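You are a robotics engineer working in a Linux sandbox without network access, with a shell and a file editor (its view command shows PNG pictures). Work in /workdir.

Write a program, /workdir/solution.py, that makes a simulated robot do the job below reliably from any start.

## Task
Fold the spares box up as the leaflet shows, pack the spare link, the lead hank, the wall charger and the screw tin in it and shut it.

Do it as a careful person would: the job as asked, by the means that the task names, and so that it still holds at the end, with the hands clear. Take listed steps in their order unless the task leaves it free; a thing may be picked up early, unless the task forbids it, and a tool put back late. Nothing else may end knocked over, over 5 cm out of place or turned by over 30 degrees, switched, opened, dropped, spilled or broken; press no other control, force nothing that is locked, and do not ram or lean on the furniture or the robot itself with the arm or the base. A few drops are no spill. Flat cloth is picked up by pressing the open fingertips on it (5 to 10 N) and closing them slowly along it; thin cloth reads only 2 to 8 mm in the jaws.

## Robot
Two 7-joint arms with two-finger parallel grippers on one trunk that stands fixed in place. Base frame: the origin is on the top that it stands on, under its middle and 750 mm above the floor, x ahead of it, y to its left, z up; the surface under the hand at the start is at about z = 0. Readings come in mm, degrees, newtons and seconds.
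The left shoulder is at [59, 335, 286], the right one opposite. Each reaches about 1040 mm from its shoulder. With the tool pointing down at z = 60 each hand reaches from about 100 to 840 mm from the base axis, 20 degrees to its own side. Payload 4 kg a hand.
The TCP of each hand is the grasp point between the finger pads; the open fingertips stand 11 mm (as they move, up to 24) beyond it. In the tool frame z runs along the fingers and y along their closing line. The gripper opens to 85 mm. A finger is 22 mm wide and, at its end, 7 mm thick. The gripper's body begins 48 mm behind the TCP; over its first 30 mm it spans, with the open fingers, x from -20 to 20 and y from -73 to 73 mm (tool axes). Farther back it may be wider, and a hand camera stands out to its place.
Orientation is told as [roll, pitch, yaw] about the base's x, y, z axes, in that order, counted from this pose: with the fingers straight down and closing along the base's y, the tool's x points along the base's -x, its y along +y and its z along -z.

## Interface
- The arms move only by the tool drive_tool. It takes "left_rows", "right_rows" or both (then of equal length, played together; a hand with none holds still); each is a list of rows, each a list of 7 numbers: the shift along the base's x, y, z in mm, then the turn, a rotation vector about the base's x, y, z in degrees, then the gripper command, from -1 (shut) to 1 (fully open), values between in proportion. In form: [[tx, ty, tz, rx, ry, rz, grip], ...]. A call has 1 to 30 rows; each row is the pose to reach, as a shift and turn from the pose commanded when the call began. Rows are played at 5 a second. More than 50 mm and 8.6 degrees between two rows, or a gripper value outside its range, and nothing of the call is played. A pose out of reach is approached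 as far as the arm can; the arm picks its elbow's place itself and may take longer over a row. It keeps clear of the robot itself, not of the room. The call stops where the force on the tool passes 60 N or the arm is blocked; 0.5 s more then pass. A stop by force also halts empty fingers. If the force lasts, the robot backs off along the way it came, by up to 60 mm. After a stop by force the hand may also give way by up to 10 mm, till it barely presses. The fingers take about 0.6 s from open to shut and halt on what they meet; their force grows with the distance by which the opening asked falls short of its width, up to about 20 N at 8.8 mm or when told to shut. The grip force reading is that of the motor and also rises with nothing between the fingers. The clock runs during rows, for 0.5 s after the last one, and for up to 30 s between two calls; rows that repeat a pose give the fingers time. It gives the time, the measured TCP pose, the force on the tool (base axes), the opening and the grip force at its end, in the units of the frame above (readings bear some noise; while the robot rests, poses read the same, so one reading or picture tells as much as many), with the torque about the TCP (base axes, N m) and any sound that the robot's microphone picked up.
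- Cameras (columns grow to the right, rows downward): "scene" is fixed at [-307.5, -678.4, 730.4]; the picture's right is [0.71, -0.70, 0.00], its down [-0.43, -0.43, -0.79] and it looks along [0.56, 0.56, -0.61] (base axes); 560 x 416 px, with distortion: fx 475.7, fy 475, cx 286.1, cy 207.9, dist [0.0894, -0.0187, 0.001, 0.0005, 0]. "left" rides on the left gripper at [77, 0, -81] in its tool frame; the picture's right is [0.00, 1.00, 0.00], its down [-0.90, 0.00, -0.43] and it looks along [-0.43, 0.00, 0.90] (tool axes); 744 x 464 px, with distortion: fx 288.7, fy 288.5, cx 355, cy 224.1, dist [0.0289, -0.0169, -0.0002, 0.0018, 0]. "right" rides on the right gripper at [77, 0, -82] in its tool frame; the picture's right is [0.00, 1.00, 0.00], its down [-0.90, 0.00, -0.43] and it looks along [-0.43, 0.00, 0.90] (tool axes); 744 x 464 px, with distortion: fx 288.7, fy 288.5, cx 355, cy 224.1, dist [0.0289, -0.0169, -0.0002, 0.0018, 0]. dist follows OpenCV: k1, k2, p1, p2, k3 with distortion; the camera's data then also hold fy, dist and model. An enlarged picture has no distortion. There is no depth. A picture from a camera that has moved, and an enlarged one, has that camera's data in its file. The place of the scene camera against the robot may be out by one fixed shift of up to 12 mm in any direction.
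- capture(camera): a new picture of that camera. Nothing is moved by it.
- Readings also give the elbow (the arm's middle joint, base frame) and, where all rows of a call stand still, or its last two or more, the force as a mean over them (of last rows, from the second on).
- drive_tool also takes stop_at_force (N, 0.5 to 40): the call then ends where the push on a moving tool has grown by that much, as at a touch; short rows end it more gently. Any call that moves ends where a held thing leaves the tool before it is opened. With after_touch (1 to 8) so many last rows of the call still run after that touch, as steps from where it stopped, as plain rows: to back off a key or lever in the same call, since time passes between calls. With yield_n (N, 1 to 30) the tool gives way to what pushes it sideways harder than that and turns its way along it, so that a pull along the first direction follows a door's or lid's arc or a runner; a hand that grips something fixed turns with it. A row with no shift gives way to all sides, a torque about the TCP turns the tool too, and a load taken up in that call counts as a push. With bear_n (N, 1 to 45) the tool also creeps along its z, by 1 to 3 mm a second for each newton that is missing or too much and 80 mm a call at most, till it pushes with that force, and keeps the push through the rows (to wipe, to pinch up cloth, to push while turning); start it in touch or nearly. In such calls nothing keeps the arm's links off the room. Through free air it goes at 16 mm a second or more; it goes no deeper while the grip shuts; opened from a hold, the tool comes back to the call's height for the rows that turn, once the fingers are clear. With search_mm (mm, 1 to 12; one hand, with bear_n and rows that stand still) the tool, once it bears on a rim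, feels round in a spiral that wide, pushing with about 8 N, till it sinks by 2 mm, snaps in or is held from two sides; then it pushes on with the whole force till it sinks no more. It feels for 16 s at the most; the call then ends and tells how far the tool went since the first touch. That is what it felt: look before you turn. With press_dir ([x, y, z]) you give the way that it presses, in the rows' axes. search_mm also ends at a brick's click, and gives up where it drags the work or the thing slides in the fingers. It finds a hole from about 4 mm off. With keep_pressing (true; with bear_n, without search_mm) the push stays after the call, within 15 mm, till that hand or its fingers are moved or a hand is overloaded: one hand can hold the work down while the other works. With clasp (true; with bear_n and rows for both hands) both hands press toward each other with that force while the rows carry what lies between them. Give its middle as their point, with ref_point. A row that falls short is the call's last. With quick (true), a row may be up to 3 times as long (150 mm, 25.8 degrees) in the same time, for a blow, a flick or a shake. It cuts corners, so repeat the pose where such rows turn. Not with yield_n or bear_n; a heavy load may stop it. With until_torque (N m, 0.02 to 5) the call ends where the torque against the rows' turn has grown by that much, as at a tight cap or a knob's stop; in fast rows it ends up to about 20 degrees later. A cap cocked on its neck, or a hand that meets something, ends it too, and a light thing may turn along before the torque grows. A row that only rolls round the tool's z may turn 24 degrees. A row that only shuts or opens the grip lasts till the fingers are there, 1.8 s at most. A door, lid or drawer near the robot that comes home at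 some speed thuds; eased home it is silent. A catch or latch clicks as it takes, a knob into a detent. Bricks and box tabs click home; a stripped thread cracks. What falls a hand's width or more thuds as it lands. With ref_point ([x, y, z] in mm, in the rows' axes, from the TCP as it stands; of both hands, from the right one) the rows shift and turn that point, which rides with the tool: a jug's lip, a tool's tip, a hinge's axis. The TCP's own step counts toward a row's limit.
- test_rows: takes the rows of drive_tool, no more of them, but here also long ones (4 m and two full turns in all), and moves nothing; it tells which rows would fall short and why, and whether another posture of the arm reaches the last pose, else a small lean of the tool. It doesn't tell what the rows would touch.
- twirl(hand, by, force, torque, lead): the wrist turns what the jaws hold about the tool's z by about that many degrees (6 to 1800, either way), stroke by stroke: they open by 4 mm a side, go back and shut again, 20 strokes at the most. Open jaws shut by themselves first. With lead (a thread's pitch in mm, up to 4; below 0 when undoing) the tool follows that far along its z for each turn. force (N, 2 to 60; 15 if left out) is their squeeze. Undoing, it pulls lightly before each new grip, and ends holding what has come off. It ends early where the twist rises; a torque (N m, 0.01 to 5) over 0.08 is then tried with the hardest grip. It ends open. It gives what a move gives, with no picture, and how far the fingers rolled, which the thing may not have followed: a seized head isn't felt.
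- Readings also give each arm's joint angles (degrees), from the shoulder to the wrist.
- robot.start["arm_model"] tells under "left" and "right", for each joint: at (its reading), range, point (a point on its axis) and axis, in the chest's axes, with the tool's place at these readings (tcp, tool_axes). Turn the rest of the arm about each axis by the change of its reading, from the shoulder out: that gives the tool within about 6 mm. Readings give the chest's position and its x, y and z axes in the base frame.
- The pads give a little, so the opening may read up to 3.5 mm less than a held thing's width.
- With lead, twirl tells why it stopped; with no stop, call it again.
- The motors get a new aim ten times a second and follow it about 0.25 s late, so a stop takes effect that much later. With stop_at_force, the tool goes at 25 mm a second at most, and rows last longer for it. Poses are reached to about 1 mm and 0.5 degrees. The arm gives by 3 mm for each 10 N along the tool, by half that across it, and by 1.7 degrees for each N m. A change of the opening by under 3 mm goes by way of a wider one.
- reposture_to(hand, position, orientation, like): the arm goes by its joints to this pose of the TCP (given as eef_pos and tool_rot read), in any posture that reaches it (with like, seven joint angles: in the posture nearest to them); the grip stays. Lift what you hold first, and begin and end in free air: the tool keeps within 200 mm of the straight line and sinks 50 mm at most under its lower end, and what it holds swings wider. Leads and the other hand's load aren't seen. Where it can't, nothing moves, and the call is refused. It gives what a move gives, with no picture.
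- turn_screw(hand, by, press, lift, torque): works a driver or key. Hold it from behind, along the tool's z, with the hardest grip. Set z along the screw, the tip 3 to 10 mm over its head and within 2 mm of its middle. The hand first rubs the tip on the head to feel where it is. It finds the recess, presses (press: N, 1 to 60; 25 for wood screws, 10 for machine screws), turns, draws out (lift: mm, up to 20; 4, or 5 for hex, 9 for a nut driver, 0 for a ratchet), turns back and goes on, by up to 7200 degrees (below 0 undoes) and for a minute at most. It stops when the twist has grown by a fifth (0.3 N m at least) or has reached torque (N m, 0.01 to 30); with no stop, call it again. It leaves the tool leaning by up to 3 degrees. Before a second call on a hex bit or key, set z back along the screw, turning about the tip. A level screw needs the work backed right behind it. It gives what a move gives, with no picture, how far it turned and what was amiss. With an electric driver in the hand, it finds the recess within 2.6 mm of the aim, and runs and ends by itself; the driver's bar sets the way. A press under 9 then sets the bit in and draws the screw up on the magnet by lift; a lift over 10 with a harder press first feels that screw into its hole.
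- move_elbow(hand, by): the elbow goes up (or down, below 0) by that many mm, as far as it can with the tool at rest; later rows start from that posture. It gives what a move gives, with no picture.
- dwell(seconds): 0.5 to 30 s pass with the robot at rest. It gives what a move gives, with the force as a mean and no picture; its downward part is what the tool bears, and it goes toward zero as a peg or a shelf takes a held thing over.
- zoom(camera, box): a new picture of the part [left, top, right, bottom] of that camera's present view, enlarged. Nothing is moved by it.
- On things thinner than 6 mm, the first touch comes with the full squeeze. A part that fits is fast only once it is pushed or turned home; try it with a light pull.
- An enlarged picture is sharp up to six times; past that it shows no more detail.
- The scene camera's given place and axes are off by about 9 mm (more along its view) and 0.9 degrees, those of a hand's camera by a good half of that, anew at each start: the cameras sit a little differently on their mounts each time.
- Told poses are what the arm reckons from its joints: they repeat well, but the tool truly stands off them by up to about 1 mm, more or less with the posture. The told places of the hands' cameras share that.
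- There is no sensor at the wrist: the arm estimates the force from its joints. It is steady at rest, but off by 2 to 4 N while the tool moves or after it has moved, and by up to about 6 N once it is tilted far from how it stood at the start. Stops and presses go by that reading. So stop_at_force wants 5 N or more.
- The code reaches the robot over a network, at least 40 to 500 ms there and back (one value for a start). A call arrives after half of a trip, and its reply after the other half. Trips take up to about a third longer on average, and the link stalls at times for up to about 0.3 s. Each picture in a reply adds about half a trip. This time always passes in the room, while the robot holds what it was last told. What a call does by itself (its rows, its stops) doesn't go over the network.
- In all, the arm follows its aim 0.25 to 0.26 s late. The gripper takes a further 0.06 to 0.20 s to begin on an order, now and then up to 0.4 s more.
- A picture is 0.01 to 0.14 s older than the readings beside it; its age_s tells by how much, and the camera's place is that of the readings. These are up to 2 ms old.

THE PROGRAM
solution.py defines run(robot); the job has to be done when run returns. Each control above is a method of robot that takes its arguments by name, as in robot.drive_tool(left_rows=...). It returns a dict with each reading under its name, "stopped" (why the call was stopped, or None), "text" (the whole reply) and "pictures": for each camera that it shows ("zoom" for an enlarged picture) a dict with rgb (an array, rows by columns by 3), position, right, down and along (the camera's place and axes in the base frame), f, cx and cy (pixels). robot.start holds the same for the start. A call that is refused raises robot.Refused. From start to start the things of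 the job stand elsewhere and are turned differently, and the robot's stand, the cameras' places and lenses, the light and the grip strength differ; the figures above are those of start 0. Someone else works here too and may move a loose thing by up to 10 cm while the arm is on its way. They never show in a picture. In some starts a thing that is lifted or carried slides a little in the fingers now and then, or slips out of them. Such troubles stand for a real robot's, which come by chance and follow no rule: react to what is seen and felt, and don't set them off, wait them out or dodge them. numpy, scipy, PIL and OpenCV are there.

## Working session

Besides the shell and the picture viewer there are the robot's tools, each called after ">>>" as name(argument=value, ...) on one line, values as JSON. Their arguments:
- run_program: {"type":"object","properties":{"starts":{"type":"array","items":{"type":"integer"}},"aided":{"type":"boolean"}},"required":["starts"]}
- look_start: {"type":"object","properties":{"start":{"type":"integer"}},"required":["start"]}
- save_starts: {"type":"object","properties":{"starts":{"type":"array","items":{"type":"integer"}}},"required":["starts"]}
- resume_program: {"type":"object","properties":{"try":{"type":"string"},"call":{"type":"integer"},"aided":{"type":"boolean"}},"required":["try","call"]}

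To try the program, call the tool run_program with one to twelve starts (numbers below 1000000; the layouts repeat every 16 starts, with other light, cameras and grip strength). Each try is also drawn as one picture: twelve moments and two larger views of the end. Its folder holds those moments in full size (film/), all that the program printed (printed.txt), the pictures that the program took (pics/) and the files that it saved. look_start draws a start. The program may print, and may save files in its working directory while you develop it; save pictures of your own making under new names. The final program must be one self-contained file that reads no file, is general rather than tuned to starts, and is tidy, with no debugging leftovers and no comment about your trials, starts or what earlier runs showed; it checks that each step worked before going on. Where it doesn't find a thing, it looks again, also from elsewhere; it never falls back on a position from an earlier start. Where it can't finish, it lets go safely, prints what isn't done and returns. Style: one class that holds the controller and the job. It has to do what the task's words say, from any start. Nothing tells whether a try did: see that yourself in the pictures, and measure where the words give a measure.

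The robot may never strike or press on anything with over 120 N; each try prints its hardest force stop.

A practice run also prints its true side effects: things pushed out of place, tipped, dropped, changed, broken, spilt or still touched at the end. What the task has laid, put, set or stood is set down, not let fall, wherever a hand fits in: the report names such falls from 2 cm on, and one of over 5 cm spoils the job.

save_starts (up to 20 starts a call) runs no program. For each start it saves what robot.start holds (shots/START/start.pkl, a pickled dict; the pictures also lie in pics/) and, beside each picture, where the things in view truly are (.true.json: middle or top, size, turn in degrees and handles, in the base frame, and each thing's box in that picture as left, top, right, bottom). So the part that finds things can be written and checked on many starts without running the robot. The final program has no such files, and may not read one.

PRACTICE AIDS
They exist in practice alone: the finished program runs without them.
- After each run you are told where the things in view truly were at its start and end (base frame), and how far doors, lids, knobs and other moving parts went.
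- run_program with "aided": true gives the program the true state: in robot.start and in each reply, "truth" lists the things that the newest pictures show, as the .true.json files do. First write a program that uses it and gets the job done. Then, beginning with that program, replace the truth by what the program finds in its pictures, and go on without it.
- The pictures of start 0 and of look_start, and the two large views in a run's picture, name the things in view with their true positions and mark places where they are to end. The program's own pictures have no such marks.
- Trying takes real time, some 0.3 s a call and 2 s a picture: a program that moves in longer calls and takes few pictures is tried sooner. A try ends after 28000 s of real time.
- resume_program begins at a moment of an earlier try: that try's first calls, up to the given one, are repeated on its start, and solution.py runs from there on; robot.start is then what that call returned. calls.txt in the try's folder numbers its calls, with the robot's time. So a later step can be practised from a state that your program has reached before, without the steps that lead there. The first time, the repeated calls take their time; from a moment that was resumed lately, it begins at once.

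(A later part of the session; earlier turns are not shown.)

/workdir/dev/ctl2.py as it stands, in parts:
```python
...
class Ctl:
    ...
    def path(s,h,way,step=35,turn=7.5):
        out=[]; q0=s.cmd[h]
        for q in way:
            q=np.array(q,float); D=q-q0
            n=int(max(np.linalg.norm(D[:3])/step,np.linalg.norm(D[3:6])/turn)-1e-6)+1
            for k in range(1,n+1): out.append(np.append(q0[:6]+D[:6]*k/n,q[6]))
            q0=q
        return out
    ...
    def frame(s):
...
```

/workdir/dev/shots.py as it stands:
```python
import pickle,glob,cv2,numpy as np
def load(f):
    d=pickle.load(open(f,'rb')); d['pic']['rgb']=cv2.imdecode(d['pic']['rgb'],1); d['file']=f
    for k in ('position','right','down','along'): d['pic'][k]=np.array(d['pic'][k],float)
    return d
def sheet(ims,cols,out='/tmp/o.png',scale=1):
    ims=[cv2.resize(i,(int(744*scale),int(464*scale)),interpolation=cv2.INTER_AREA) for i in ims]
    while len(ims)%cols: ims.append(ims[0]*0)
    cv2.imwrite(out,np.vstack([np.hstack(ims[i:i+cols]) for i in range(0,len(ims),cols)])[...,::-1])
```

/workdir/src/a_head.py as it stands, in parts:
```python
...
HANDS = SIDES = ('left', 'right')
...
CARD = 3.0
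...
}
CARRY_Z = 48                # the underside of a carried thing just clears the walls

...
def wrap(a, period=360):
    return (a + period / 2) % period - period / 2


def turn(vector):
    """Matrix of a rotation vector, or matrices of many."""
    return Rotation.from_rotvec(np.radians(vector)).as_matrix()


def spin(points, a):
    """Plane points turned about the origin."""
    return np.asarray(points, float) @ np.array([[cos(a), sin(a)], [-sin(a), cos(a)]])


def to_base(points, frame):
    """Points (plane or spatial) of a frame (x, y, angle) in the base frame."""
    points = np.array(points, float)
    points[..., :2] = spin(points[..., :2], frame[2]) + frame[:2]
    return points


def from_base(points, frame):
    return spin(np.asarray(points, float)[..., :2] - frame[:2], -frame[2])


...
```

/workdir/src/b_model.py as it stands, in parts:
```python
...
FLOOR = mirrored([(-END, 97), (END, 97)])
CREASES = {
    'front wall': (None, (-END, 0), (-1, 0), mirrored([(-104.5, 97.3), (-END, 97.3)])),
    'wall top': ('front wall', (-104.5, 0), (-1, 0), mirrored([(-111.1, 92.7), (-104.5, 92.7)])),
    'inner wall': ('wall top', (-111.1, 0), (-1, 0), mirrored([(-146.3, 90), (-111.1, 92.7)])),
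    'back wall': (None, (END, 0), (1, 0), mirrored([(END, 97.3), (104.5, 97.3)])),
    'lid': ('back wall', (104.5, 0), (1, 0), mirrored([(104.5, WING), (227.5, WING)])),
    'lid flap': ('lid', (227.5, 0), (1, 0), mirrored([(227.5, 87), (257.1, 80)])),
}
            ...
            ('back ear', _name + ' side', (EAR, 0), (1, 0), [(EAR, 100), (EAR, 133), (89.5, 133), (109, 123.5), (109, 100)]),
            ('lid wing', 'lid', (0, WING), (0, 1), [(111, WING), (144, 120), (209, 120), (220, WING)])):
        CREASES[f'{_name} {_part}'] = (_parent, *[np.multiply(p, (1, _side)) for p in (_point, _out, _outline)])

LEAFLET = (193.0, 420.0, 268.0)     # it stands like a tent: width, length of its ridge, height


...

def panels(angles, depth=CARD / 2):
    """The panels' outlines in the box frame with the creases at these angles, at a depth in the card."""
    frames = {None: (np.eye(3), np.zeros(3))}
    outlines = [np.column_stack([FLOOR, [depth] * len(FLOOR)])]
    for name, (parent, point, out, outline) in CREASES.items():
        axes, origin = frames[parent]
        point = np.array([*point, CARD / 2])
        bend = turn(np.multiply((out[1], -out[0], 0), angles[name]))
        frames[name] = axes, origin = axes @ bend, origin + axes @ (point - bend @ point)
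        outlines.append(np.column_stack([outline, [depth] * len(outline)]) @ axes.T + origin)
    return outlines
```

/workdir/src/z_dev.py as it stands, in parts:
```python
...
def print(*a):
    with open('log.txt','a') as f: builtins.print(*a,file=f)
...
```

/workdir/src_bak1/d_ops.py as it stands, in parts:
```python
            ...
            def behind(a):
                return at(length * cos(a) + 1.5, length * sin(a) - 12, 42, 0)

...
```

```bash
cd /workdir; python3 - <<'E'
s=open('src/b_model.py').read()
i=s.index('def panels(')
s=s[:i]+'''def panel_frames(angles, box=(0, 0, 0)):
    """Axes and origin that take each panel from the flat blank to where these crease angles put it."""
    frames = {None: (turn([0, 0, box[2]]), np.array([*box[:2], 0.0]))}
    bends = turn([np.multiply((out[1], -out[0], 0), angles[name]) for name, (_, _, out, _) in CREASES.items()])
    for bend, (name, (parent, point, _, _)) in zip(bends, CREASES.items()):
        axes, origin = frames[parent]
        point = np.array([*point, CARD / 2])
        frames[name] = axes @ bend, origin + axes @ (point - bend @ point)
    return [np.array(part) for part in zip(*frames.values())]


def panels(angles):
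    """The panels' outlines in the box frame."""
    return [np.insert(outline, 2, CARD / 2, axis=1) @ axes.T + origin for outline, axes, origin in zip(OUTLINES, *panel_frames(angles))]


def carried_by(crease):
    """The numbers of the panels that move when a crease is bent."""
    return [1 + list(CREASES).index(crease), *[k for name in CREASES if CREASES[name][0] == crease for k in carried_by(name)]]


def card_surfaces():
    """For each panel the planes round it (normal, offset, 1 unless it is a cut edge), and marks
    along the rims of its faces (panel, point, direction)."""
    planes, marks = [], []
    for k, (name, outline) in enumerate(zip([None, *CREASES], OUTLINES)):
        creases = [CREASES[other][1:3] for other in CREASES if name in (other, CREASES[other][0])]
        sides = [(0, 0, -1, 0, 1), (0, 0, 1, CARD, 1)]
        for a, b in zip(outline, np.roll(outline, -1, 0)):
            length = np.linalg.norm(b - a)
            normal = spin(b - a, 90) / length
            normal *= np.sign(normal @ (a - outline.mean(0)))
            sides.append((*normal, 0, normal @ a, any(np.abs(([a, b] - np.array(point)) @ out).max() < 1 for point, out in creases)))
            marks += [(k, *point, z, *(b - a) / length, 0) for z in (0, CARD) for point in np.linspace(a, b, 2 * int(length / 6) + 1)[1::2]]
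        planes.append((sides * 2)[:8])
    return np.array(planes, float), np.array(marks)


PLANES, MARKS = card_surfaces()
'''
s=s.replace("\nLEAFLET = ","OUTLINES = [np.array(outline, float) for outline in (FLOOR, *[crease[3] for crease in CREASES.values()])]\n\nLEAFLET = ",1)
open('src/b_model.py','w').write(s)
E
cat > src/b_see.py <<'E'


# A picture without distortion, its camera's place and axes (right, down, along), and maps of how
# much each pixel looks like white card and like the brown table.
View = namedtuple('View', 'hand rgb position axes f centre white brown')


def table_tint(rgb):
    """Red and blue gains that give the table, the commonest brown in the picture, its own colour."""
    pixels = cv2.blur(rgb.astype(np.float32), (5, 5)).reshape(-1, 3) + 1
    ratios = pixels[:, 2] / pixels[:, 0]
    counts, edges = np.histogram(ratios[pixels[:, 0] > 70], 25, (0.5, 0.8))
    table = np.median(pixels[np.abs(ratios - edges[counts.argmax()]) < 0.03], axis=0)
    return table[1] / table * TABLE_COLOUR


def make_view(hand, picture, tint):
    rgb, f, centre = picture['rgb'], picture['f'], np.array([picture['cx'], picture['cy']])
    if picture.get('dist') is not None:
        lens, plain = (np.array([[f, 0, centre[0]], [0, fy, centre[1]], [0, 0, 1]]) for fy in (picture['fy'], f))
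        rgb = cv2.undistort(rgb, lens, np.array(picture['dist']), None, plain)
    rgb = (rgb * tint).astype(np.float32)
    red, _, blue = cv2.split(cv2.GaussianBlur(rgb, (0, 0), 0.6))
    pale = (blue + 1) / (red + 1)
    lit = np.clip((red - 35) / 30, 0, 1)
    white = lit * np.interp(pale, (0.73, 0.97, 1.1, 1.25), (0, 1, 1, 0)).astype(np.float32)
    brown = lit * np.interp(pale, (0.78, 0.88), (1, 0)).astype(np.float32)
    axes = np.array([picture[name] for name in ('right', 'down', 'along')])
    return View(hand, rgb, np.array(picture['position']), axes, f, centre, white, brown)


def remounted(view, error):
    """The view with its camera shifted and turned, along and about its own axes."""
    return view._replace(position=view.position + error[:3] @ view.axes, axes=turn(error[3:]) @ view.axes)


def project(view, points):
    ahead = (points - view.position) @ view.axes.T
    return view.centre + view.f * ahead[..., :2] / np.maximum(ahead[..., 2:], 1)


def sample(image, pixels):
    pixels = np.clip(pixels, -9, 9999).astype(np.float32)
    return cv2.remap(image, pixels[..., 0], pixels[..., 1], cv2.INTER_LINEAR)


def shows_card(view, frames, pixels):
    """Which pixels should show a face of the card, and neither a cut edge nor what lies behind."""
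    normals = (PLANES[..., :3] @ frames[0].transpose(0, 2, 1)).transpose(1, 0, 2)
    offsets = PLANES[..., 3].T + (normals * (frames[1] - view.position)).sum(-1)
    rays = np.insert(pixels - view.centre, 2, view.f, axis=1) @ view.axes
    slopes = (normals @ rays.T + 1e-9).astype(np.float32)
    depths = offsets[..., None].astype(np.float32) / slopes
    entries = np.where(slopes < 0, depths, 0)
    first = entries.max(0)
    first[first >= np.where(slopes > 0, depths, np.inf).min(0)] = np.inf
    panel, each = first.argmin(0), np.arange(len(rays))
    return np.isfinite(first[panel, each]) & (PLANES[panel, entries[:, panel, each].argmax(0), 4] > 0)


def mark_points(frames, marks, along=0):
    panel = marks[:, 0].astype(int)
    return np.einsum('nij,nj->ni', frames[0][panel], marks[:, 1:4] + along * marks[:, 4:]) + frames[1][panel]


def match_edges(view, frames, marks, reach):
    """Seek, within reach of each mark where the white should end, the pixel where it does.

    Gives those marks, the directions out of the white, the pixels found and how clear each is (below 0: it is not there)."""
    pixels = project(view, mark_points(frames, marks))
    out = spin(project(view, mark_points(frames, marks, 0.5)) - pixels, 90)
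    out /= np.linalg.norm(out, axis=1, keepdims=True) + 1e-9
    keep = np.flatnonzero(((pixels > 3) & (pixels < np.subtract(view.white.shape[::-1], 4))).all(1))
    for step in (0.15, 1.5):
        inner, outer = (shows_card(view, frames, pixels[keep] + side * step * out[keep]) for side in (-1, 1))
        out[keep[outer]] *= -1
        keep = keep[inner != outer]
    if not len(keep):
        return marks[keep], out[keep], pixels[keep], np.zeros(0)
    marks, pixels, out = marks[keep], pixels[keep], out[keep]
    offsets = np.arange(-reach - 2, reach + 2.1, 0.5)
    white, brown = (sample(image, pixels[:, None] + offsets[:, None] * out[:, None]) for image in (view.white, view.brown))
    falls = np.maximum(white[:, :-1] - white[:, 1:], 0)
    best = ((white[:, :-8] - white[:, 8:]) * (1 - 0.6 * (offsets[4:-4] / reach) ** 2)).argmax(1)
    window = np.take_along_axis(falls, best[:, None] + np.arange(8), 1)
    found = offsets[best] + 0.25 + window @ np.arange(8) / 2 / (window.sum(1) + 1e-6)
    clear = np.clip(1.5 * (white[:, :-8] - white[:, 8:])[np.arange(len(best)), best], 0, 1) * (1 - 0.6 * np.minimum((found / reach) ** 2, 1))
    inside = offsets < 0
    missing = np.maximum(brown[:, inside].mean(1), 0.4 * white[:, inside].mean(1))
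    return marks, out, pixels + found[:, None] * out, clear - (1 - clear) * missing


def card_score(views, box, angles, marks=MARKS, reach=3):
    """The clearness of all edges that the views should show with the box like this."""
    frames = panel_frames(angles, box)
    return np.concatenate([match_edges(view, frames, marks, reach)[3] for view in views])


def fit_card(views, box, angles, reaches, marks=MARKS, bend=0.0, shift=0.0):
    """Fit the box to the edges in the views: its pose, its crease angles as far as they may bend
    and the errors of the cameras' mounts as far as they may shift."""
    spread = np.array([200, 200, 100, *[bend] * len(CREASES), *([shift] * 3 + [shift / 10] * 3) * len(HANDS)])
    start, free = np.array([*box, *angles.values(), *np.zeros(6 * len(HANDS))]), spread > 0

    def state(steps):
        values = start.copy()
        values[free] += steps * spread[free]
        return values[:3], dict(zip(CREASES, values[3:])), dict(zip(HANDS, values[3 + len(CREASES):].reshape(-1, 6)))

    def scene(steps):
        box, angles, errors = state(steps)
        return panel_frames(angles, box), [remounted(view, errors[view.hand]) if shift else view for view in views]

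    def misses(steps):
        frames, seen = scene(steps)
        return np.concatenate([((project(view, mark_points(frames, marks)) - found) * out).sum(1) * (clear > 0.25) * clear
                               for view, (marks, out, found, clear) in zip(seen, matches)])

    steps = np.zeros(free.sum())
    for reach in reaches:
        frames, seen = scene(steps)
        matches = [match_edges(view, frames, marks, reach) for view in seen]
        now = misses(steps)
        slopes = np.column_stack([(misses(steps + nudge) - now) / 1e-4 for nudge in 1e-4 * np.eye(len(steps))])
        change = np.zeros_like(steps)
        for scale in reach * np.array([1, 0.6, 0.4, 0.25, 0.25, 0.2]):      # Gauss-Newton with ever less heed to outliers
            weighted = slopes.T / (1 + ((now + slopes @ change) / scale) ** 2) ** 2 / 4
            change = -np.linalg.solve(weighted @ slopes + np.eye(len(steps)), weighted @ now + steps)
        steps += change
    return state(steps)


def from_above(view, image, middle, half, cell, z):
    """An image as it would lie on the plane at height z: rows run along x and columns along y."""
    x, y = (middle[k] + np.arange(-(half[k] // cell), half[k] // cell + 1) * cell for k in (0, 1))
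    return sample(image, project(view, np.stack(np.broadcast_arrays(x[:, None], y, z), -1)))


def stamp(outlines, angle, cell, margin):
    """A map, laid out like those from above, of how deep each cell lies in the turned outlines (below 0 outside)."""
    half = int((max(np.linalg.norm(outline, axis=1).max() for outline in outlines) + margin) / cell) + 1
    fine = np.zeros((6 * half + 3,) * 2, np.uint8)
    for outline in outlines:
        cv2.fillConvexPoly(fine, np.int32(16 * (spin(outline, angle)[:, ::-1] * 3 / cell + 3 * half + 1)), 1, shift=4)
    inner, outer = (cv2.distanceTransform(image, cv2.DIST_L2, 5)[1::3, 1::3] for image in (fine, 1 - fine))
    return (inner - outer) * cell / 3


def best_place(scores, angles, middle, cell):
    """The pose at which maps of scores, one for each angle, are highest, and that score."""
    scores = np.array(scores)
    k, *at = np.unravel_index(scores.argmax(), scores.shape)
    return np.array([*(middle + (at - np.array(scores.shape[1:]) // 2) * cell), angles[k]]), scores.max()


def slide(image, kernel):
    return cv2.filter2D(image, -1, kernel.astype(np.float32), borderType=cv2.BORDER_CONSTANT)


def seek_box(views, angles):
    """Roughly where on the table the card lies."""
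    cell, turns = 4, range(-180, 180, 4)
    card = np.mean([from_above(view, view.white - view.brown, *TABLE, cell, CARD) for view in views], axis=0)
    depths = [stamp([panel[:, :2] for panel in panels(angles)], angle, cell, 16) for angle in turns]
    return best_place([slide(card, np.interp(depth, (-16, -4, 4, 16), (0, -1, 1, 0.1))) for depth in depths], turns, TABLE[0], cell)[0]
E
python3 - <<'E'
s=open('/workdir/src/a_head.py').read()
s=s.replace("CARRY_Z = 48 ","TABLE = ((150, 0), (380, 620))  # the part of the table's plane that is searched: middle and half size\nTABLE_COLOUR = np.array([1.146, 1.0, 0.803])\nCARRY_Z = 48 ")
open('/workdir/src/a_head.py','w').write(s)
E
cat > dev/vis.py <<'E'
import sys,os,time; sys.path.insert(0,'/workdir/dev')
from shots import *
for _f in ('a_head','b_model','b_see'): exec(compile(open(f'/workdir/src/{_f}.py').read(),_f,'exec'))
np.set_printoptions(suppress=True,precision=1,linewidth=220)
RUNS=[os.path.dirname(f) for f in sorted(glob.glob('/workdir/runs/*/shot_005.pkl')) if load(f)['kind']=='cal']
def shots(r): return [load(f) for f in sorted(glob.glob(r+'/shot_*.pkl'))]
def overlay(view,box,angles,reach=3,k=1):
    im=cv2.resize(np.clip(view.rgb,0,255).astype(np.uint8),None,fx=k,fy=k,interpolation=cv2.INTER_CUBIC); fr=panel_frames(angles,box); m,o,f,c=match_edges(view,fr,MARKS,reach)
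    for p,cc in zip(project(view,mark_points(fr,m)),c): cv2.circle(im,tuple(np.int32((p*k+(k-1)/2)*16)),20,(0,255,0) if cc>.25 else (255,0,0) if cc<-.1 else (255,255,0),-1,cv2.LINE_AA,4)
    return im
E
cat > /tmp/t1.py <<'E'
exec(open('/workdir/dev/vis.py').read())
flat=dict.fromkeys(CREASES,0.)
seen=set()
for r in RUNS:
    if r.split('_')[-1] in seen: continue
    seen.add(r.split('_')[-1])
    S=[load(r+'/shot_%03d.pkl'%k) for k in range(6)]
    tint={d['hand']:table_tint(d['pic']['rgb']) for d in S[:2]}
    V=[make_view(d['hand'],d['pic'],tint[d['hand']]) for d in S]
    t=time.time(); b0=seek_box(V[:2],flat); t1=time.time()
    b,a,e=fit_card(V[2:],b0,flat,(16,12,8,5,3,3),shift=5); t2=time.time()
    W=[remounted(v,e[v.hand]) for v in V]
    print(r[14:],'seek',wrap(b0-S[0]['box']),'fit',wrap(b-S[0]['box']).round(2),e['left'],e['right'],np.array([card_score([w],b,flat).mean() for w in W])*100,'%.1f %.1f'%(t1-t,t2-t1))
    if r.endswith('start24'): sheet([overlay(w,b,flat) for w in W[2:]],2)
E
python3 /tmp/t1.py
```

```text
065_start0 seek [ -2.9 -12.    0.4] fit [ 0.  -0.2  0. ] [ 5.8  0.7 -1.6 -0.1 -0.3 -0.1] [ 4.6  3.2 -7.1 -0.1 -0.8 -0.1] [70.  59.  69.2 61.3 59.1 53.6] 0.5 0.1
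065_start1 seek [-4.4 -0.4  0.3] fit [-0.2  1.6  0.3] [ 3.3 -2.7 12.7  0.  -0.2  0.2] [-3.3  5.   4.  -0.  -0.3 -0.1] [53.9 34.6 45.4 55.9 27.1 58.5] 0.5 0.1
065_start10 seek [-2.2 -1.8  2.2] fit [1.8 0.3 0.1] [0.1 2.2 2.5 0.1 0.  0.4] [ 1.5  4.1  4.   0.1 -0.7 -0. ] [72.2 73.6 67.5 50.6 66.7 56.7] 0.5 0.1
065_start3 seek [ 3.6 -3.   0.4] fit [ 1.8  0.1 -0.2] [ 6.5  0.5  1.  -0.3  0.2 -0.1] [-1.4  0.5 -9.  -0.2  0.3 -0.3] [61.1 71.5 50.6 56.4 61.8 60.3] 0.5 0.1
065_start4 seek [1.  3.2 0. ] fit [-0.3  1.4 -0.2] [-3.5 -1.   7.6 -0.1  0.5 -0.5] [ 4.9 -0.4 -1.1 -0.3  0.1 -0.3] [71.7 56.7 67.5 70.5 52.2 36. ] 0.5 0.1
065_start6 seek [-1.9  0.6  1.2] fit [-0.6 -0.3  0. ] [ 0.4  2.3 -9.4 -0.   0.3  0.1] [-0.3  1.2  2.4 -0.2 -0.2  0.1] [58.3 64.9 46.8 47.5 62.  54.7] 0.5 0.1
066_start14 seek [ -0.4 -11.   -1.8] fit [ 2.   0.2 -0.1] [ 1.7  3.6  4.   0.2 -0.9 -0.7] [-0.1  0.9 11.  -0.1  0.3 -0.1] [54.1 66.  48.4 34.2 56.7 60.5] 0.5 0.1
074_start17 seek [-0.4 -4.4  0.3] fit [-1.8  0.9  0.4] [ 4.2 -3.1 -4.  -0.2 -0.1  0.1] [ 2.8 -2.4  1.5 -0.1 -0.3  0.2] [59.8 47.7 56.1 61.7 49.6 37.9] 0.5 0.1
074_start18 seek [ 5.2 -1.  -0.7] fit [-0.2  0.7 -0.1] [ 2.4  1.4  1.4 -0.1 -0.4 -0.3] [-0.5 -2.  -0.4 -0.4  0.   0.2] [78.4 89.  64.9 66.2 74.8 71.4] 0.5 0.1
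074_start21 seek [-1.9 -7.6 -0.1] fit [ 1.  -0.2 -0.1] [ 6.9  0.4  2.   0.1 -0.2  0. ] [ 2.7  0.1 11.7 -0.3 -0.6 -0.5] [67.6 60.4 57.8 67.1 50.3 45.1] 0.5 0.1
074_start24 seek [-3.   1.  -1.5] fit [0.9 1.2 0.3] [-0.9  0.   6.1  0.   0.1  0.6] [ 2.7  0.4 -4.8 -0.2  0.1 -0.1] [64.6 59.9 56.8 60.1 53.5 25.9] 0.5 0.1
074_start28 seek [-1.4 -0.2  1. ] fit [-0.1  0.  -0.2] [-2.6  0.6 -5.  -0.2  0.2  0.1] [ 4.7  2.1  2.1  0.1  0.2 -0.2] [74.6 57.9 72.4 65.6 48.6 41.9] 0.5 0.1
074_start29 seek [-0.4 -0.6  0.2] fit [-0.2 -0.7  0.1] [ 1.2 -1.6 -3.5 -0.4  0.5 -0.4] [-1.9  1.4 -6.6 -0.1  0.   0.1] [78.9 58.2 73.8 70.9 53.  48. ] 0.5 0.1
074_start30 seek [-0.4  1.  -1.8] fit [ 2.1  1.3 -0.1] [1.9 2.9 0.7 0.1 0.4 0.2] [-0.2  0.3 -2.3 -0.3 -0.1 -0. ] [56.1 68.3 48.6 52.6 58.4 60.3] 0.5 0.1
074_start31 seek [ 6.3  5.1 -0.1] fit [ 1.4  1.  -0.1] [-5.3 -4.7  5.  -0.4 -0.1 -0.2] [-1.2 -2.2  3.6 -0.1  0.4 -0.2] [63.6 51.7 52.6 59.3 53.5 34.8] 0.5 0.1
```

View /tmp/o.png

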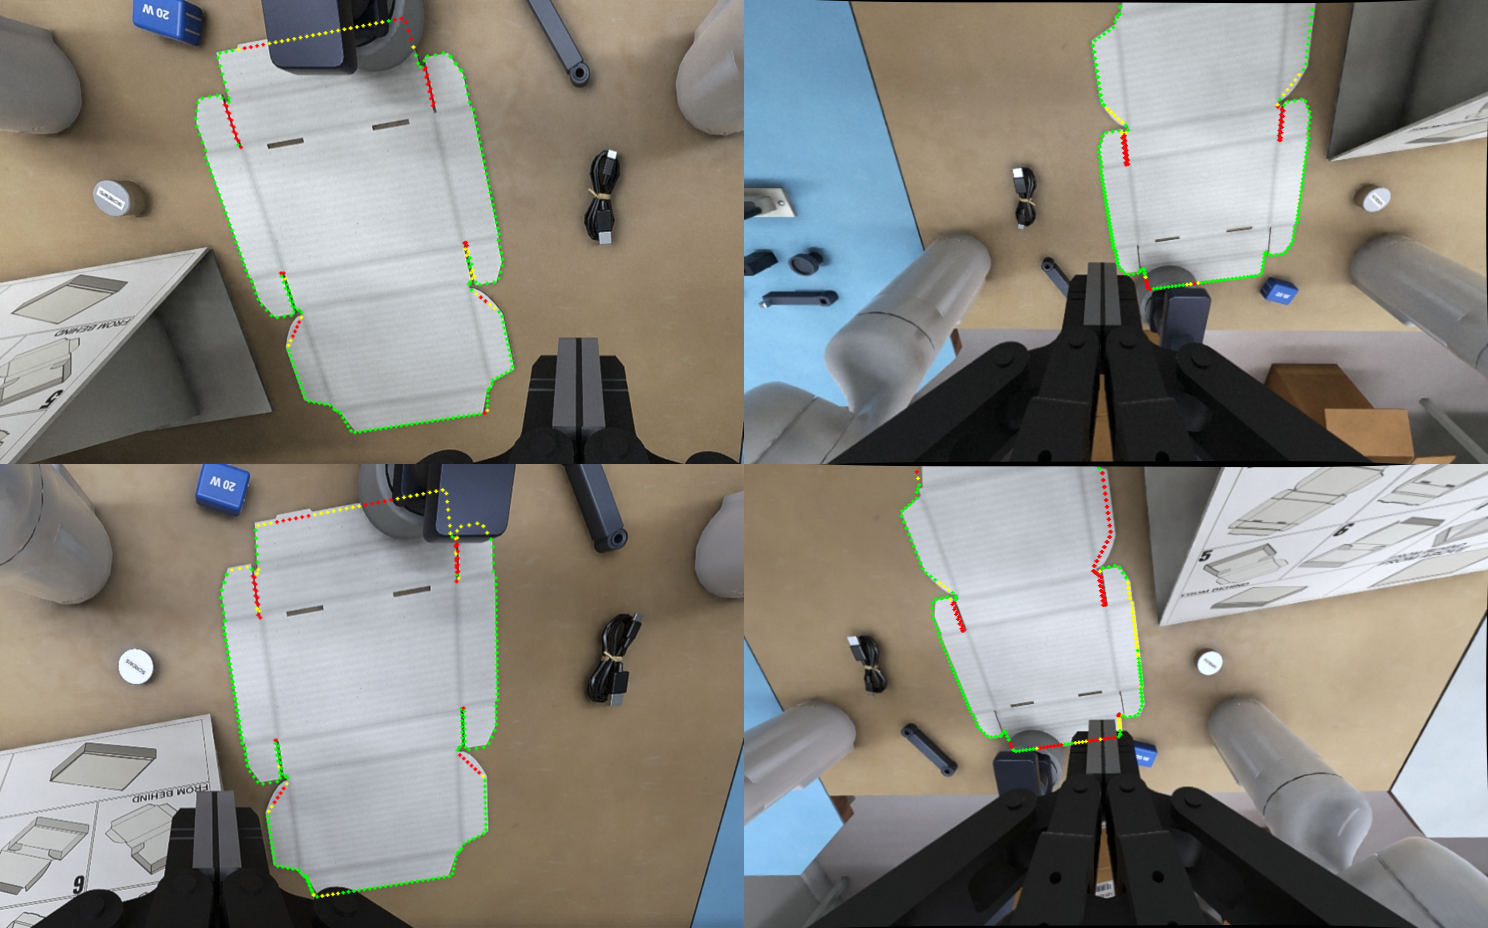

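```bash
cd /workdir; cat > /tmp/t2.py <<'E'
exec(open('/workdir/dev/vis.py').read())
flat=dict.fromkeys(CREASES,0.)
seen=set(); acc=[]; E={}
for r in RUNS:
    if r.split('_')[-1] in seen: continue
    seen.add(r.split('_')[-1])
    S=[load(r+'/shot_%03d.pkl'%k) for k in range(6)]
    tint={d['hand']:table_tint(d['pic']['rgb']) for d in S[:2]}
    V=[make_view(d['hand'],d['pic'],tint[d['hand']]) for d in S]
    b,a,e=fit_card(V[2:],S[0]['box'],flat,(16,12,8,5,3,3),shift=5)
    for k,v in enumerate(V):
        w=remounted(v,e[v.hand]); bb,_,ee=fit_card([w],b,flat,(8,5,3,3,2),shift=20); w=remounted(w,ee[v.hand])
        U,W=np.meshgrid(np.arange(-160,270,.4),np.arange(-145,145,.4)); P=to_base(np.stack([U,W,U*0+3],-1),bb); px=project(w,P)
        ok=sample(v.white+v.brown,px)>.5
        if k in(2,4): acc.append((sample(w.rgb,px),ok))
        # camera pose against the true box
        rel=to_base([*from_base(w.position,bb),w.position[2]],S[0]['box']); ax=w.axes@turn([0,0,S[0]['box'][2]-bb[2]]).T
        err=np.r_[v.axes@(rel-v.position),Rotation.from_matrix(ax@v.axes.T).as_rotvec(degrees=True)]
        E.setdefault(r,[]).append(err)
    x=np.array(E[r]); np.set_printoptions(precision=2)
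    print(r[14:],'L home-flat',x[0]-x[2],'cal-flat',x[3]-x[2],'| R',x[1]-x[4],x[5]-x[4], [round(d['pic']['age_s'],2) for d in S])
im=np.median([a for a,ok in acc],axis=0); im=np.clip(im,0,255).astype(np.uint8)
for o in OUTLINES: cv2.polylines(im,[np.int32(((o-(-160,-145))/.4)*16)],True,(255,0,0),1,cv2.LINE_AA,4)
cv2.imwrite('/tmp/o.png',cv2.resize(im,None,fx=1.6,fy=1.6)[...,::-1])
E
python3 /tmp/t2.py
```

```text
065_start0 L home-flat [-1.69 -0.27 -0.41  0.06 -0.21  0.01] cal-flat [  3.04 -11.14  -3.86   1.12   0.26  -0.18] | R [ 2.47 -0.    0.31  0.05  0.21  0.05] [-4.76 -9.78 -4.52  0.95 -0.39  0.27] [0.13, 0.13, 0.12, 0.11, 0.13, 0.1]
065_start1 L home-flat [-1.32 -1.48  0.41  0.21 -0.16 -0.01] cal-flat [ 0.76  1.35  0.59 -0.33 -0.32 -0.16] | R [ 2.14  0.51  0.21 -0.01  0.17  0.01] [-1.87  5.94  1.27 -0.65  0.05 -0.01] [0.04, 0.03, 0.01, 0.03, 0.04, 0.05]
065_start10 L home-flat [-0.6  -0.77  0.54  0.07 -0.08  0.1 ] cal-flat [ 2.56 -0.99 -3.07  0.15 -0.08  0.14] | R [ 1.33 -0.2  -0.05  0.05  0.11 -0.02] [ 1.62  0.34 -0.76  0.04  0.38  0.08] [0.03, 0.03, 0.04, 0.03, 0.04, 0.04]
065_start3 L home-flat [-1.63  0.31  0.08 -0.04 -0.19  0.03] cal-flat [-3.29 -2.06 -1.81  0.4  -0.85 -0.11] | R [  5.91 -10.09  -4.8    1.04   0.82  -0.54] [-1.73 -0.   -1.68  0.23 -0.04 -0.13] [0.05, 0.05, 0.04, 0.04, 0.04, 0.05]
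065_start4 L home-flat [-2.05 -0.74 -0.5   0.11 -0.26  0.04] cal-flat [-1.72 -2.45  0.32  0.43 -0.72  0.1 ] | R [ 2.97  2.65 -0.04 -0.23  0.3   0.04] [-0.07  2.75  1.52 -0.58  0.16  0.02] [0.04, 0.03, 0.02, 0.01, 0.02, 0.03]
065_start6 L home-flat [-0.78 -0.97  0.41  0.15 -0.07  0.01] cal-flat [ 4.89 -8.29 -4.13  0.87  0.35 -0.39] | R [ 1.97 -0.83  0.31  0.17  0.14  0.13] [ -4.15 -13.93  -5.99   1.4   -0.37   0.21] [0.04, 0.03, 0.04, 0.04, 0.04, 0.02]
066_start14 L home-flat [-2.3  -1.04 -0.83  0.11 -0.3   0.09] cal-flat [ 1.02 -3.19 -1.91  0.76 -0.71 -0.07] | R [ 6.85 -4.74 -5.76  0.44  0.96 -0.31] [ 2.28  7.   -1.6  -0.49  0.29  0.25] [0.05, 0.01, 0.04, 0.03, 0.02, 0.04]
074_start17 L home-flat [-3.28  0.62 -0.25 -0.1  -0.45  0.22] cal-flat [-5.37  0.55 -2.11 -0.77 -0.92 -0.09] | R [ 2.62  0.69 -0.15 -0.01  0.22  0.07] [-0.41  3.11  1.45 -0.53  0.38 -0.01] [0.03, 0.04, 0.02, 0.04, 0.02, 0.01]
074_start18 L home-flat [-3.8  -7.65 -5.19  0.72 -0.7   0.57] cal-flat [-2.55 -0.55 -2.25  0.16 -0.37 -0.28] | R [-0.32 -1.58  0.71  0.16 -0.09 -0.12] [ 5.09 -2.26 -0.37  0.22  0.4   0.04] [0.04, 0.05, 0.04, 0.03, 0.04, 0.02]
074_start21 L home-flat [-1.01  0.28 -0.25  0.03 -0.12 -0.01] cal-flat [  3.82 -10.9   -2.82   1.37   0.55  -0.23] | R [ 2.45 -0.67  0.35  0.12  0.22  0.07] [-2.95 -8.12 -2.63  1.07 -0.25  0.01] [0.03, 0.04, 0.04, 0.02, 0.02, 0.03]
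074_start24 L home-flat [-0.92  0.64  0.01 -0.04 -0.13  0.02] cal-flat [ 3.79 -7.1  -2.86  0.76  0.09 -0.46] | R [ 2.5  -0.5  -0.35  0.13  0.22  0.14] [-1.73 -4.57 -2.62  0.49  0.02  0.43] [0.04, 0.04, 0.04, 0.03, 0.05, 0.03]
074_start28 L home-flat [-0.93  2.96 -0.46 -0.2  -0.14 -0.16] cal-flat [-5.58 -0.84  2.67 -0.31 -0.94 -1.07] | R [ 0.71 -3.38  0.18  0.42 -0.04  0.08] [-5.73 -6.41  0.29  0.38 -0.37  0.36] [0.03, 0.03, 0.04, 0.02, 0.03, 0.04]
074_start29 L home-flat [-0.87  1.72 -1.03 -0.12 -0.15 -0.09] cal-flat [-2.48 -0.81 -3.3  -0.06 -0.26 -0.72] | R [-1.24 -2.99  1.53  0.25 -0.18 -0.36] [-3.19 -4.5   1.91  0.24 -0.07 -0.51] [0.03, 0.02, 0.03, 0.04, 0.03, 0.02]
074_start30 L home-flat [-1.99 -1.46 -0.62  0.19 -0.25  0.03] cal-flat [-1.48 -3.11 -1.9   0.57 -0.78 -0.07] | R [ 2.93 -3.61 -1.95  0.42  0.36 -0.15] [ 3.1   2.94 -3.5   0.08  0.26  0.27] [0.04, 0.06, 0.04, 0.03, 0.05, 0.03]
074_start31 L home-flat [-0.32  0.05 -0.06  0.03 -0.07 -0.  ] cal-flat [ 0.89  6.3  -0.31 -0.39 -0.22  0.07] | R [ 2.74  4.35  0.63 -0.38  0.25  0.22] [ 2.9  -1.68  1.06 -0.11  0.65  0.65] [0.05, 0.05, 0.04, 0.03, 0.04, 0.02]
```

View /tmp/o.png

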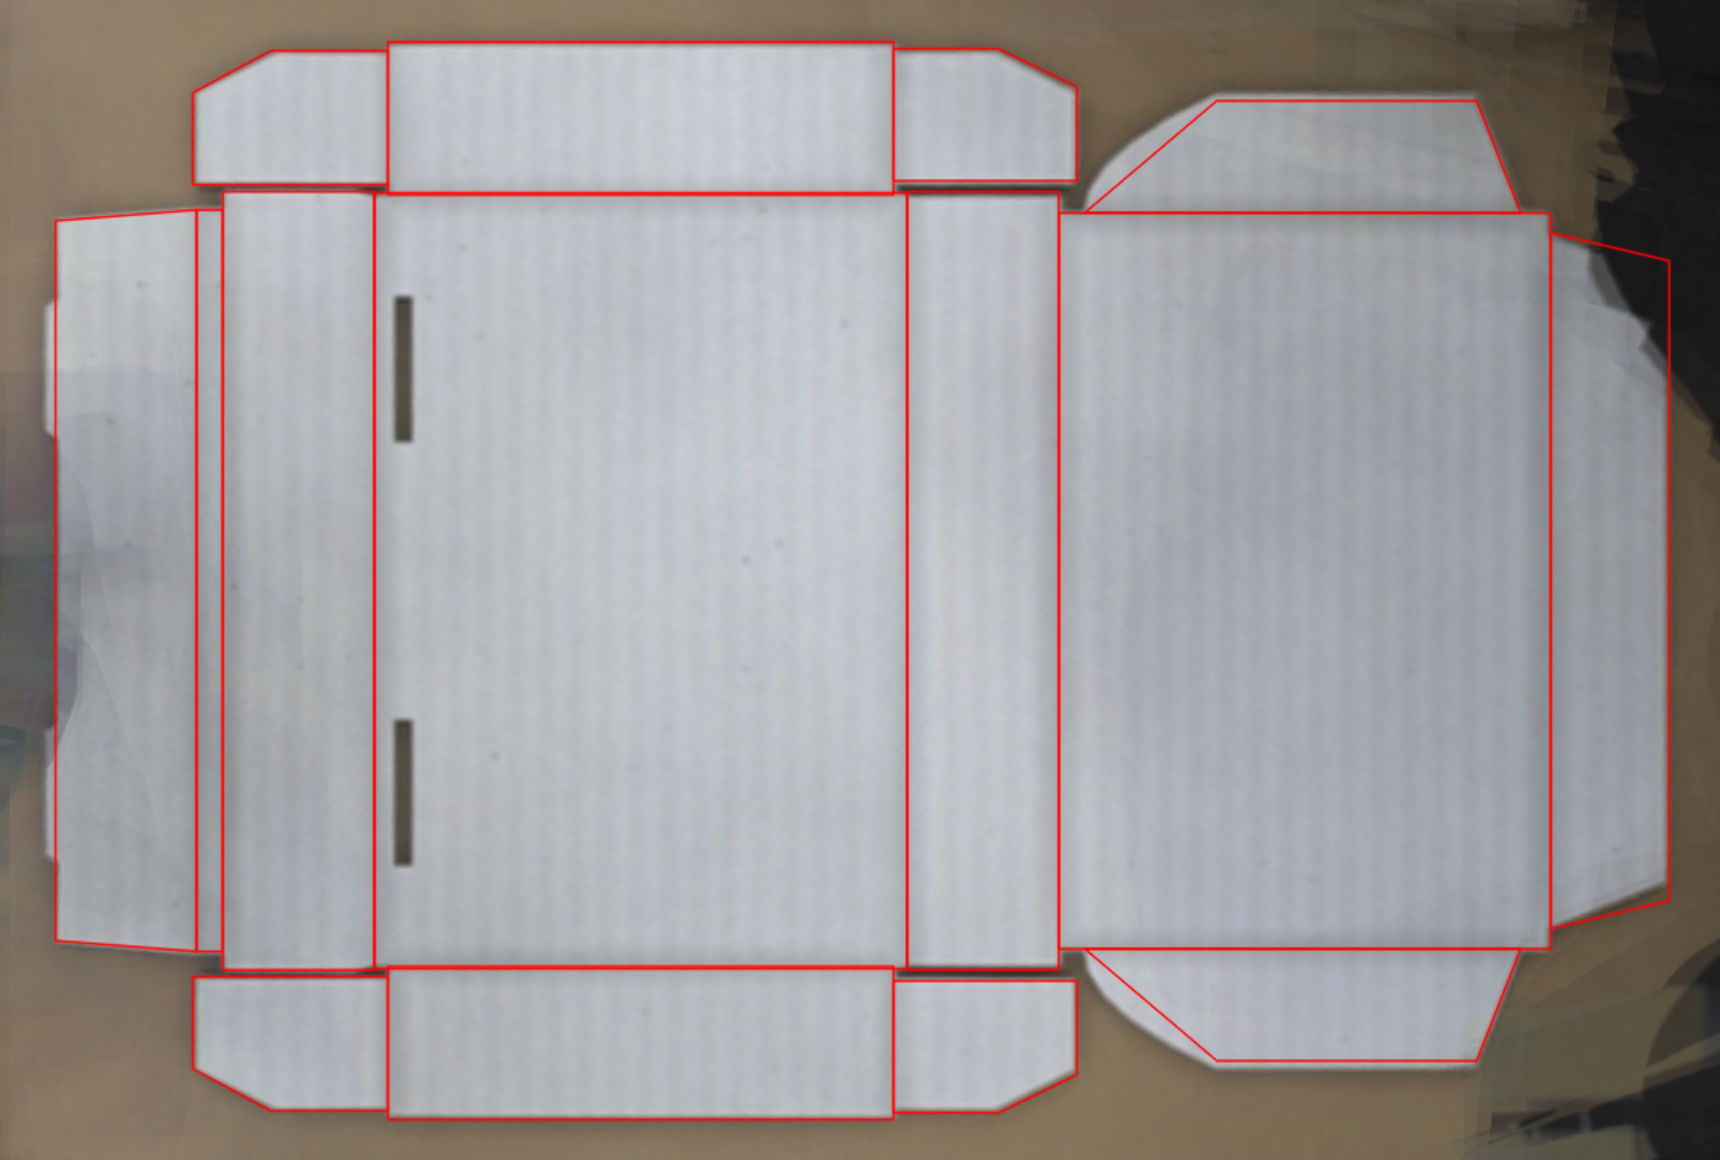

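```bash
cd /workdir; sed -i 's/\[(111, WING), (144, 120), (209, 120), (220, WING)\]/[(111, WING), (114.5, 101), (127, 113), (144, 121.7), (209.3, 121.7), (220, WING)]/; s/(257.1, 80)/(257.1, 75.5)/' src/b_model.py
cat > /tmp/t3.py <<'E'
exec(open('/workdir/dev/vis.py').read())
flat=dict.fromkeys(CREASES,0.)
seen=set(); res={}; np.set_printoptions(precision=2)
for r in RUNS:
    if r.split('_')[-1] in seen: continue
    seen.add(r.split('_')[-1])
    S=[load(r+'/shot_%03d.pkl'%k) for k in range(6)]
    tint={d['hand']:table_tint(d['pic']['rgb']) for d in S[:2]}
    V=[make_view(d['hand'],d['pic'],tint[d['hand']]) for d in S]
    b,a,e=fit_card(V[2:],S[0]['box'],flat,(16,12,8,5,3,3),shift=5)
    print(r[14:],'fit',wrap(b-S[0]['box']),e['left'],e['right'],np.array([card_score([remounted(w,e[w.hand])],b,flat).mean()*100 for w in V]).round())
    for k,v in enumerate(V):
        w=remounted(v,e[v.hand]); bb,_,_=fit_card([w],b,flat,(8,5,3,3,2)); fr=panel_frames(flat,bb)
        m,o,f,c=match_edges(w,fr,MARKS,3); P=mark_points(fr,m); p=project(w,P); d=((f-p)*o).sum(1)
        for mm,pp,oo,dd,cc,PP in zip(m,p,o,d,c,P):
            if cc>.4:
                n=spin(mm[4:6],90); n*=np.sign(n@(mm[1:3]-OUTLINES[int(mm[0])].mean(0))); g=(project(w,PP+[*spin(n,bb[2]),0])-pp)@oo
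                name=([None,*CREASES][int(mm[0])] or 'floor').replace('left ','').replace('right ','')
                res.setdefault((name,round(n[0],2),round(n[1]*np.sign(mm[2]),2)+0),{}).setdefault(S[k]['kind'],[]).append(dd/g)
for k in sorted(res): print(k,{q:'%.2f (%d)'%(np.median(v),len(v)) for q,v in res[k].items()})
E
python3 /tmp/t3.py
```

```text
065_start0 fit [-0.6  -0.11  0.04] [ 6.27 -0.35 -1.57  0.02 -0.2  -0.23] [ 3.47  3.17 -7.07 -0.18 -0.98 -0.03] [77. 63. 78. 71. 66. 63.]
065_start1 fit [-0.27  1.59  0.36] [ 3.43 -3.07 12.71  0.04 -0.21  0.2 ] [-2.97  2.06  3.09  0.26 -0.29 -0.02] [59. 37. 52. 65. 32. 64.]
065_start10 fit [1.45 0.16 0.08] [0.69 2.89 2.56 0.02 0.11 0.3 ] [ 1.25  4.6   4.29  0.02 -0.8   0.07] [77. 79. 74. 53. 75. 60.]
065_start3 fit [ 1.85 -0.05 -0.06] [ 5.05  1.13  0.84 -0.4   0.06 -0.1 ] [-1.37 -0.28 -9.33 -0.06  0.3  -0.3 ] [71. 79. 65. 58. 73. 62.]
065_start4 fit [-0.88  1.4  -0.31] [-3.15 -1.57  7.78 -0.06  0.55 -0.75] [ 4.15 -0.14 -1.09 -0.28 -0.05 -0.14] [77. 61. 76. 77. 59. 43.]
065_start6 fit [-0.88 -0.25  0.08] [ 5.77  2.87 -8.44 -0.06  0.72  0.08] [-0.22  1.47  2.46 -0.23 -0.22  0.15] [58. 71. 45. 66. 70. 64.]
066_start14 fit [ 2.94  0.52 -0.34] [12.29  3.16  5.29  0.13 -0.   -0.25] [ 0.54  0.86 10.29 -0.1   0.45 -0.45] [46. 71. 36. 50. 66. 65.]
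074_start17 fit [-2.32  0.72  0.52] [ 3.86 -2.32 -4.66 -0.31 -0.11 -0.  ] [-4.79 -2.1   2.85 -0.09 -1.02  0.41] [63. 43. 62. 68. 45. 62.]
074_start18 fit [ 0.48  0.84 -0.14] [ 2.88  0.59  1.36 -0.06 -0.39 -0.03] [ 0.06 -2.89 -0.75 -0.28  0.13 -0.  ] [85. 95. 75. 64. 86. 72.]
074_start21 fit [ 0.56 -0.19  0.02] [ 7.05 -0.52  1.87  0.22 -0.16 -0.02] [ 3.05  0.77 11.93 -0.37 -0.56 -0.47] [73. 68. 66. 77. 59. 54.]
074_start24 fit [0.43 1.24 0.23] [-0.77  0.67  6.34 -0.07  0.15  0.55] [ 4.12  3.1  -4.84 -0.51  0.31 -0.06] [71. 68. 66. 69. 62. 31.]
074_start28 fit [-0.79  0.14 -0.06] [-2.64  2.17 -4.88 -0.39  0.15  0.02] [6.52 2.77 0.63 0.05 0.32 0.31] [81. 63. 82. 77. 55. 39.]
074_start29 fit [-0.41 -0.64  0.11] [ 1.68 -0.93 -3.18 -0.46  0.52 -0.5 ] [-1.69  1.37 -6.74 -0.11  0.01  0.22] [84. 65. 80. 79. 61. 56.]
074_start30 fit [2.42 1.25 0.06] [1.58 2.67 0.57 0.11 0.34 0.3 ] [ 0.07 -1.12 -2.57 -0.1   0.01 -0.18] [63. 75. 58. 58. 69. 64.]
074_start31 fit [ 1.18  1.12 -0.12] [-5.04 -5.28  5.17 -0.3  -0.03 -0.25] [ 0.1  -0.9   2.66 -0.2   0.48  0.12] [70. 59. 62. 69. 61. 34.]
('back ear', np.float64(-0.0), np.float64(-1.0)) {'home': '0.41 (71)', 'flat': '1.09 (273)', 'cal': '0.51 (69)'}
('back ear', np.float64(0.0), np.float64(1.0)) {'home': '0.00 (250)', 'flat': '-0.20 (253)', 'cal': '-0.14 (272)'}
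('back ear', np.float64(0.44), np.float64(0.9)) {'home': '-0.22 (209)', 'flat': '-0.42 (198)', 'cal': '-0.19 (207)'}
('back ear', np.float64(1.0), np.float64(0.0)) {'home': '0.81 (177)', 'flat': '0.52 (166)', 'cal': '1.15 (214)'}
('back wall', np.float64(0.0), np.float64(1.0)) {'flat': '-0.32 (239)', 'cal': '-0.76 (49)', 'home': '-0.87 (33)'}
('back wall', np.float64(1.0), np.float64(0.0)) {'home': '1.62 (35)', 'flat': '1.40 (37)', 'cal': '1.86 (24)'}
('floor', np.float64(0.0), np.float64(1.0)) {'flat': '0.13 (4)'}
('front ear', np.float64(-1.0), np.float64(0.0)) {'home': '-0.16 (167)', 'flat': '-0.27 (150)', 'cal': '-0.39 (197)'}
('front ear', np.float64(-0.47), np.float64(0.88)) {'home': '0.17 (229)', 'flat': '0.08 (217)', 'cal': '-0.10 (201)'}
('front ear', np.float64(-0.0), np.float64(-1.0)) {'home': '-0.01 (52)', 'flat': '-0.13 (116)', 'cal': '0.11 (68)'}
('front ear', np.float64(0.0), np.float64(1.0)) {'home': '0.51 (256)', 'flat': '0.35 (252)', 'cal': '0.36 (302)'}
('front wall', np.float64(-1.0), np.float64(0.0)) {'flat': '0.66 (27)', 'cal': '0.88 (39)', 'home': '0.72 (22)'}
('front wall', np.float64(0.0), np.float64(1.0)) {'flat': '0.64 (34)'}
('inner wall', np.float64(-1.0), np.float64(0.0)) {'home': '0.78 (447)', 'flat': '0.17 (351)', 'cal': '0.32 (666)'}
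('inner wall', np.float64(-0.08), np.float64(1.0)) {'home': '1.28 (236)', 'flat': '1.25 (234)', 'cal': '1.22 (330)'}
('lid', np.float64(0.0), np.float64(1.0)) {'home': '1.02 (83)', 'flat': '0.62 (80)', 'cal': '1.10 (72)'}
('lid', np.float64(1.0), np.float64(0.0)) {'home': '0.47 (37)', 'flat': '0.35 (34)', 'cal': '0.65 (20)'}
('lid flap', np.float64(0.36), np.float64(0.93)) {'home': '0.14 (185)', 'flat': '0.14 (167)', 'cal': '0.11 (76)'}
('lid flap', np.float64(1.0), np.float64(0.0)) {'home': '0.08 (457)', 'flat': '0.03 (446)', 'cal': '0.22 (90)'}
('lid wing', np.float64(-0.93), np.float64(0.36)) {'home': '1.03 (68)', 'flat': '1.09 (66)', 'cal': '0.69 (55)'}
('lid wing', np.float64(-0.69), np.float64(0.72)) {'home': '1.00 (118)', 'flat': '0.80 (116)', 'cal': '0.91 (142)'}
('lid wing', np.float64(-0.46), np.float64(0.89)) {'home': '0.50 (172)', 'flat': '0.36 (171)', 'cal': '0.41 (183)'}
('lid wing', np.float64(0.0), np.float64(1.0)) {'home': '0.42 (547)', 'flat': '0.40 (520)', 'cal': '0.27 (538)'}
('lid wing', np.float64(0.94), np.float64(0.34)) {'home': '0.80 (190)', 'flat': '0.56 (168)', 'cal': '0.79 (152)'}
('side', np.float64(-1.0), np.float64(0.0)) {'flat': '0.66 (3)'}
('side', np.float64(0.0), np.float64(1.0)) {'home': '0.26 (1370)', 'flat': '0.06 (1357)', 'cal': '0.08 (1545)'}
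('side', np.float64(1.0), np.float64(0.0)) {'home': '1.94 (2)', 'cal': '1.93 (1)'}
('wall top', np.float64(0.0), np.float64(1.0)) {'home': '1.24 (42)', 'flat': '1.35 (47)', 'cal': '1.21 (64)'}
```

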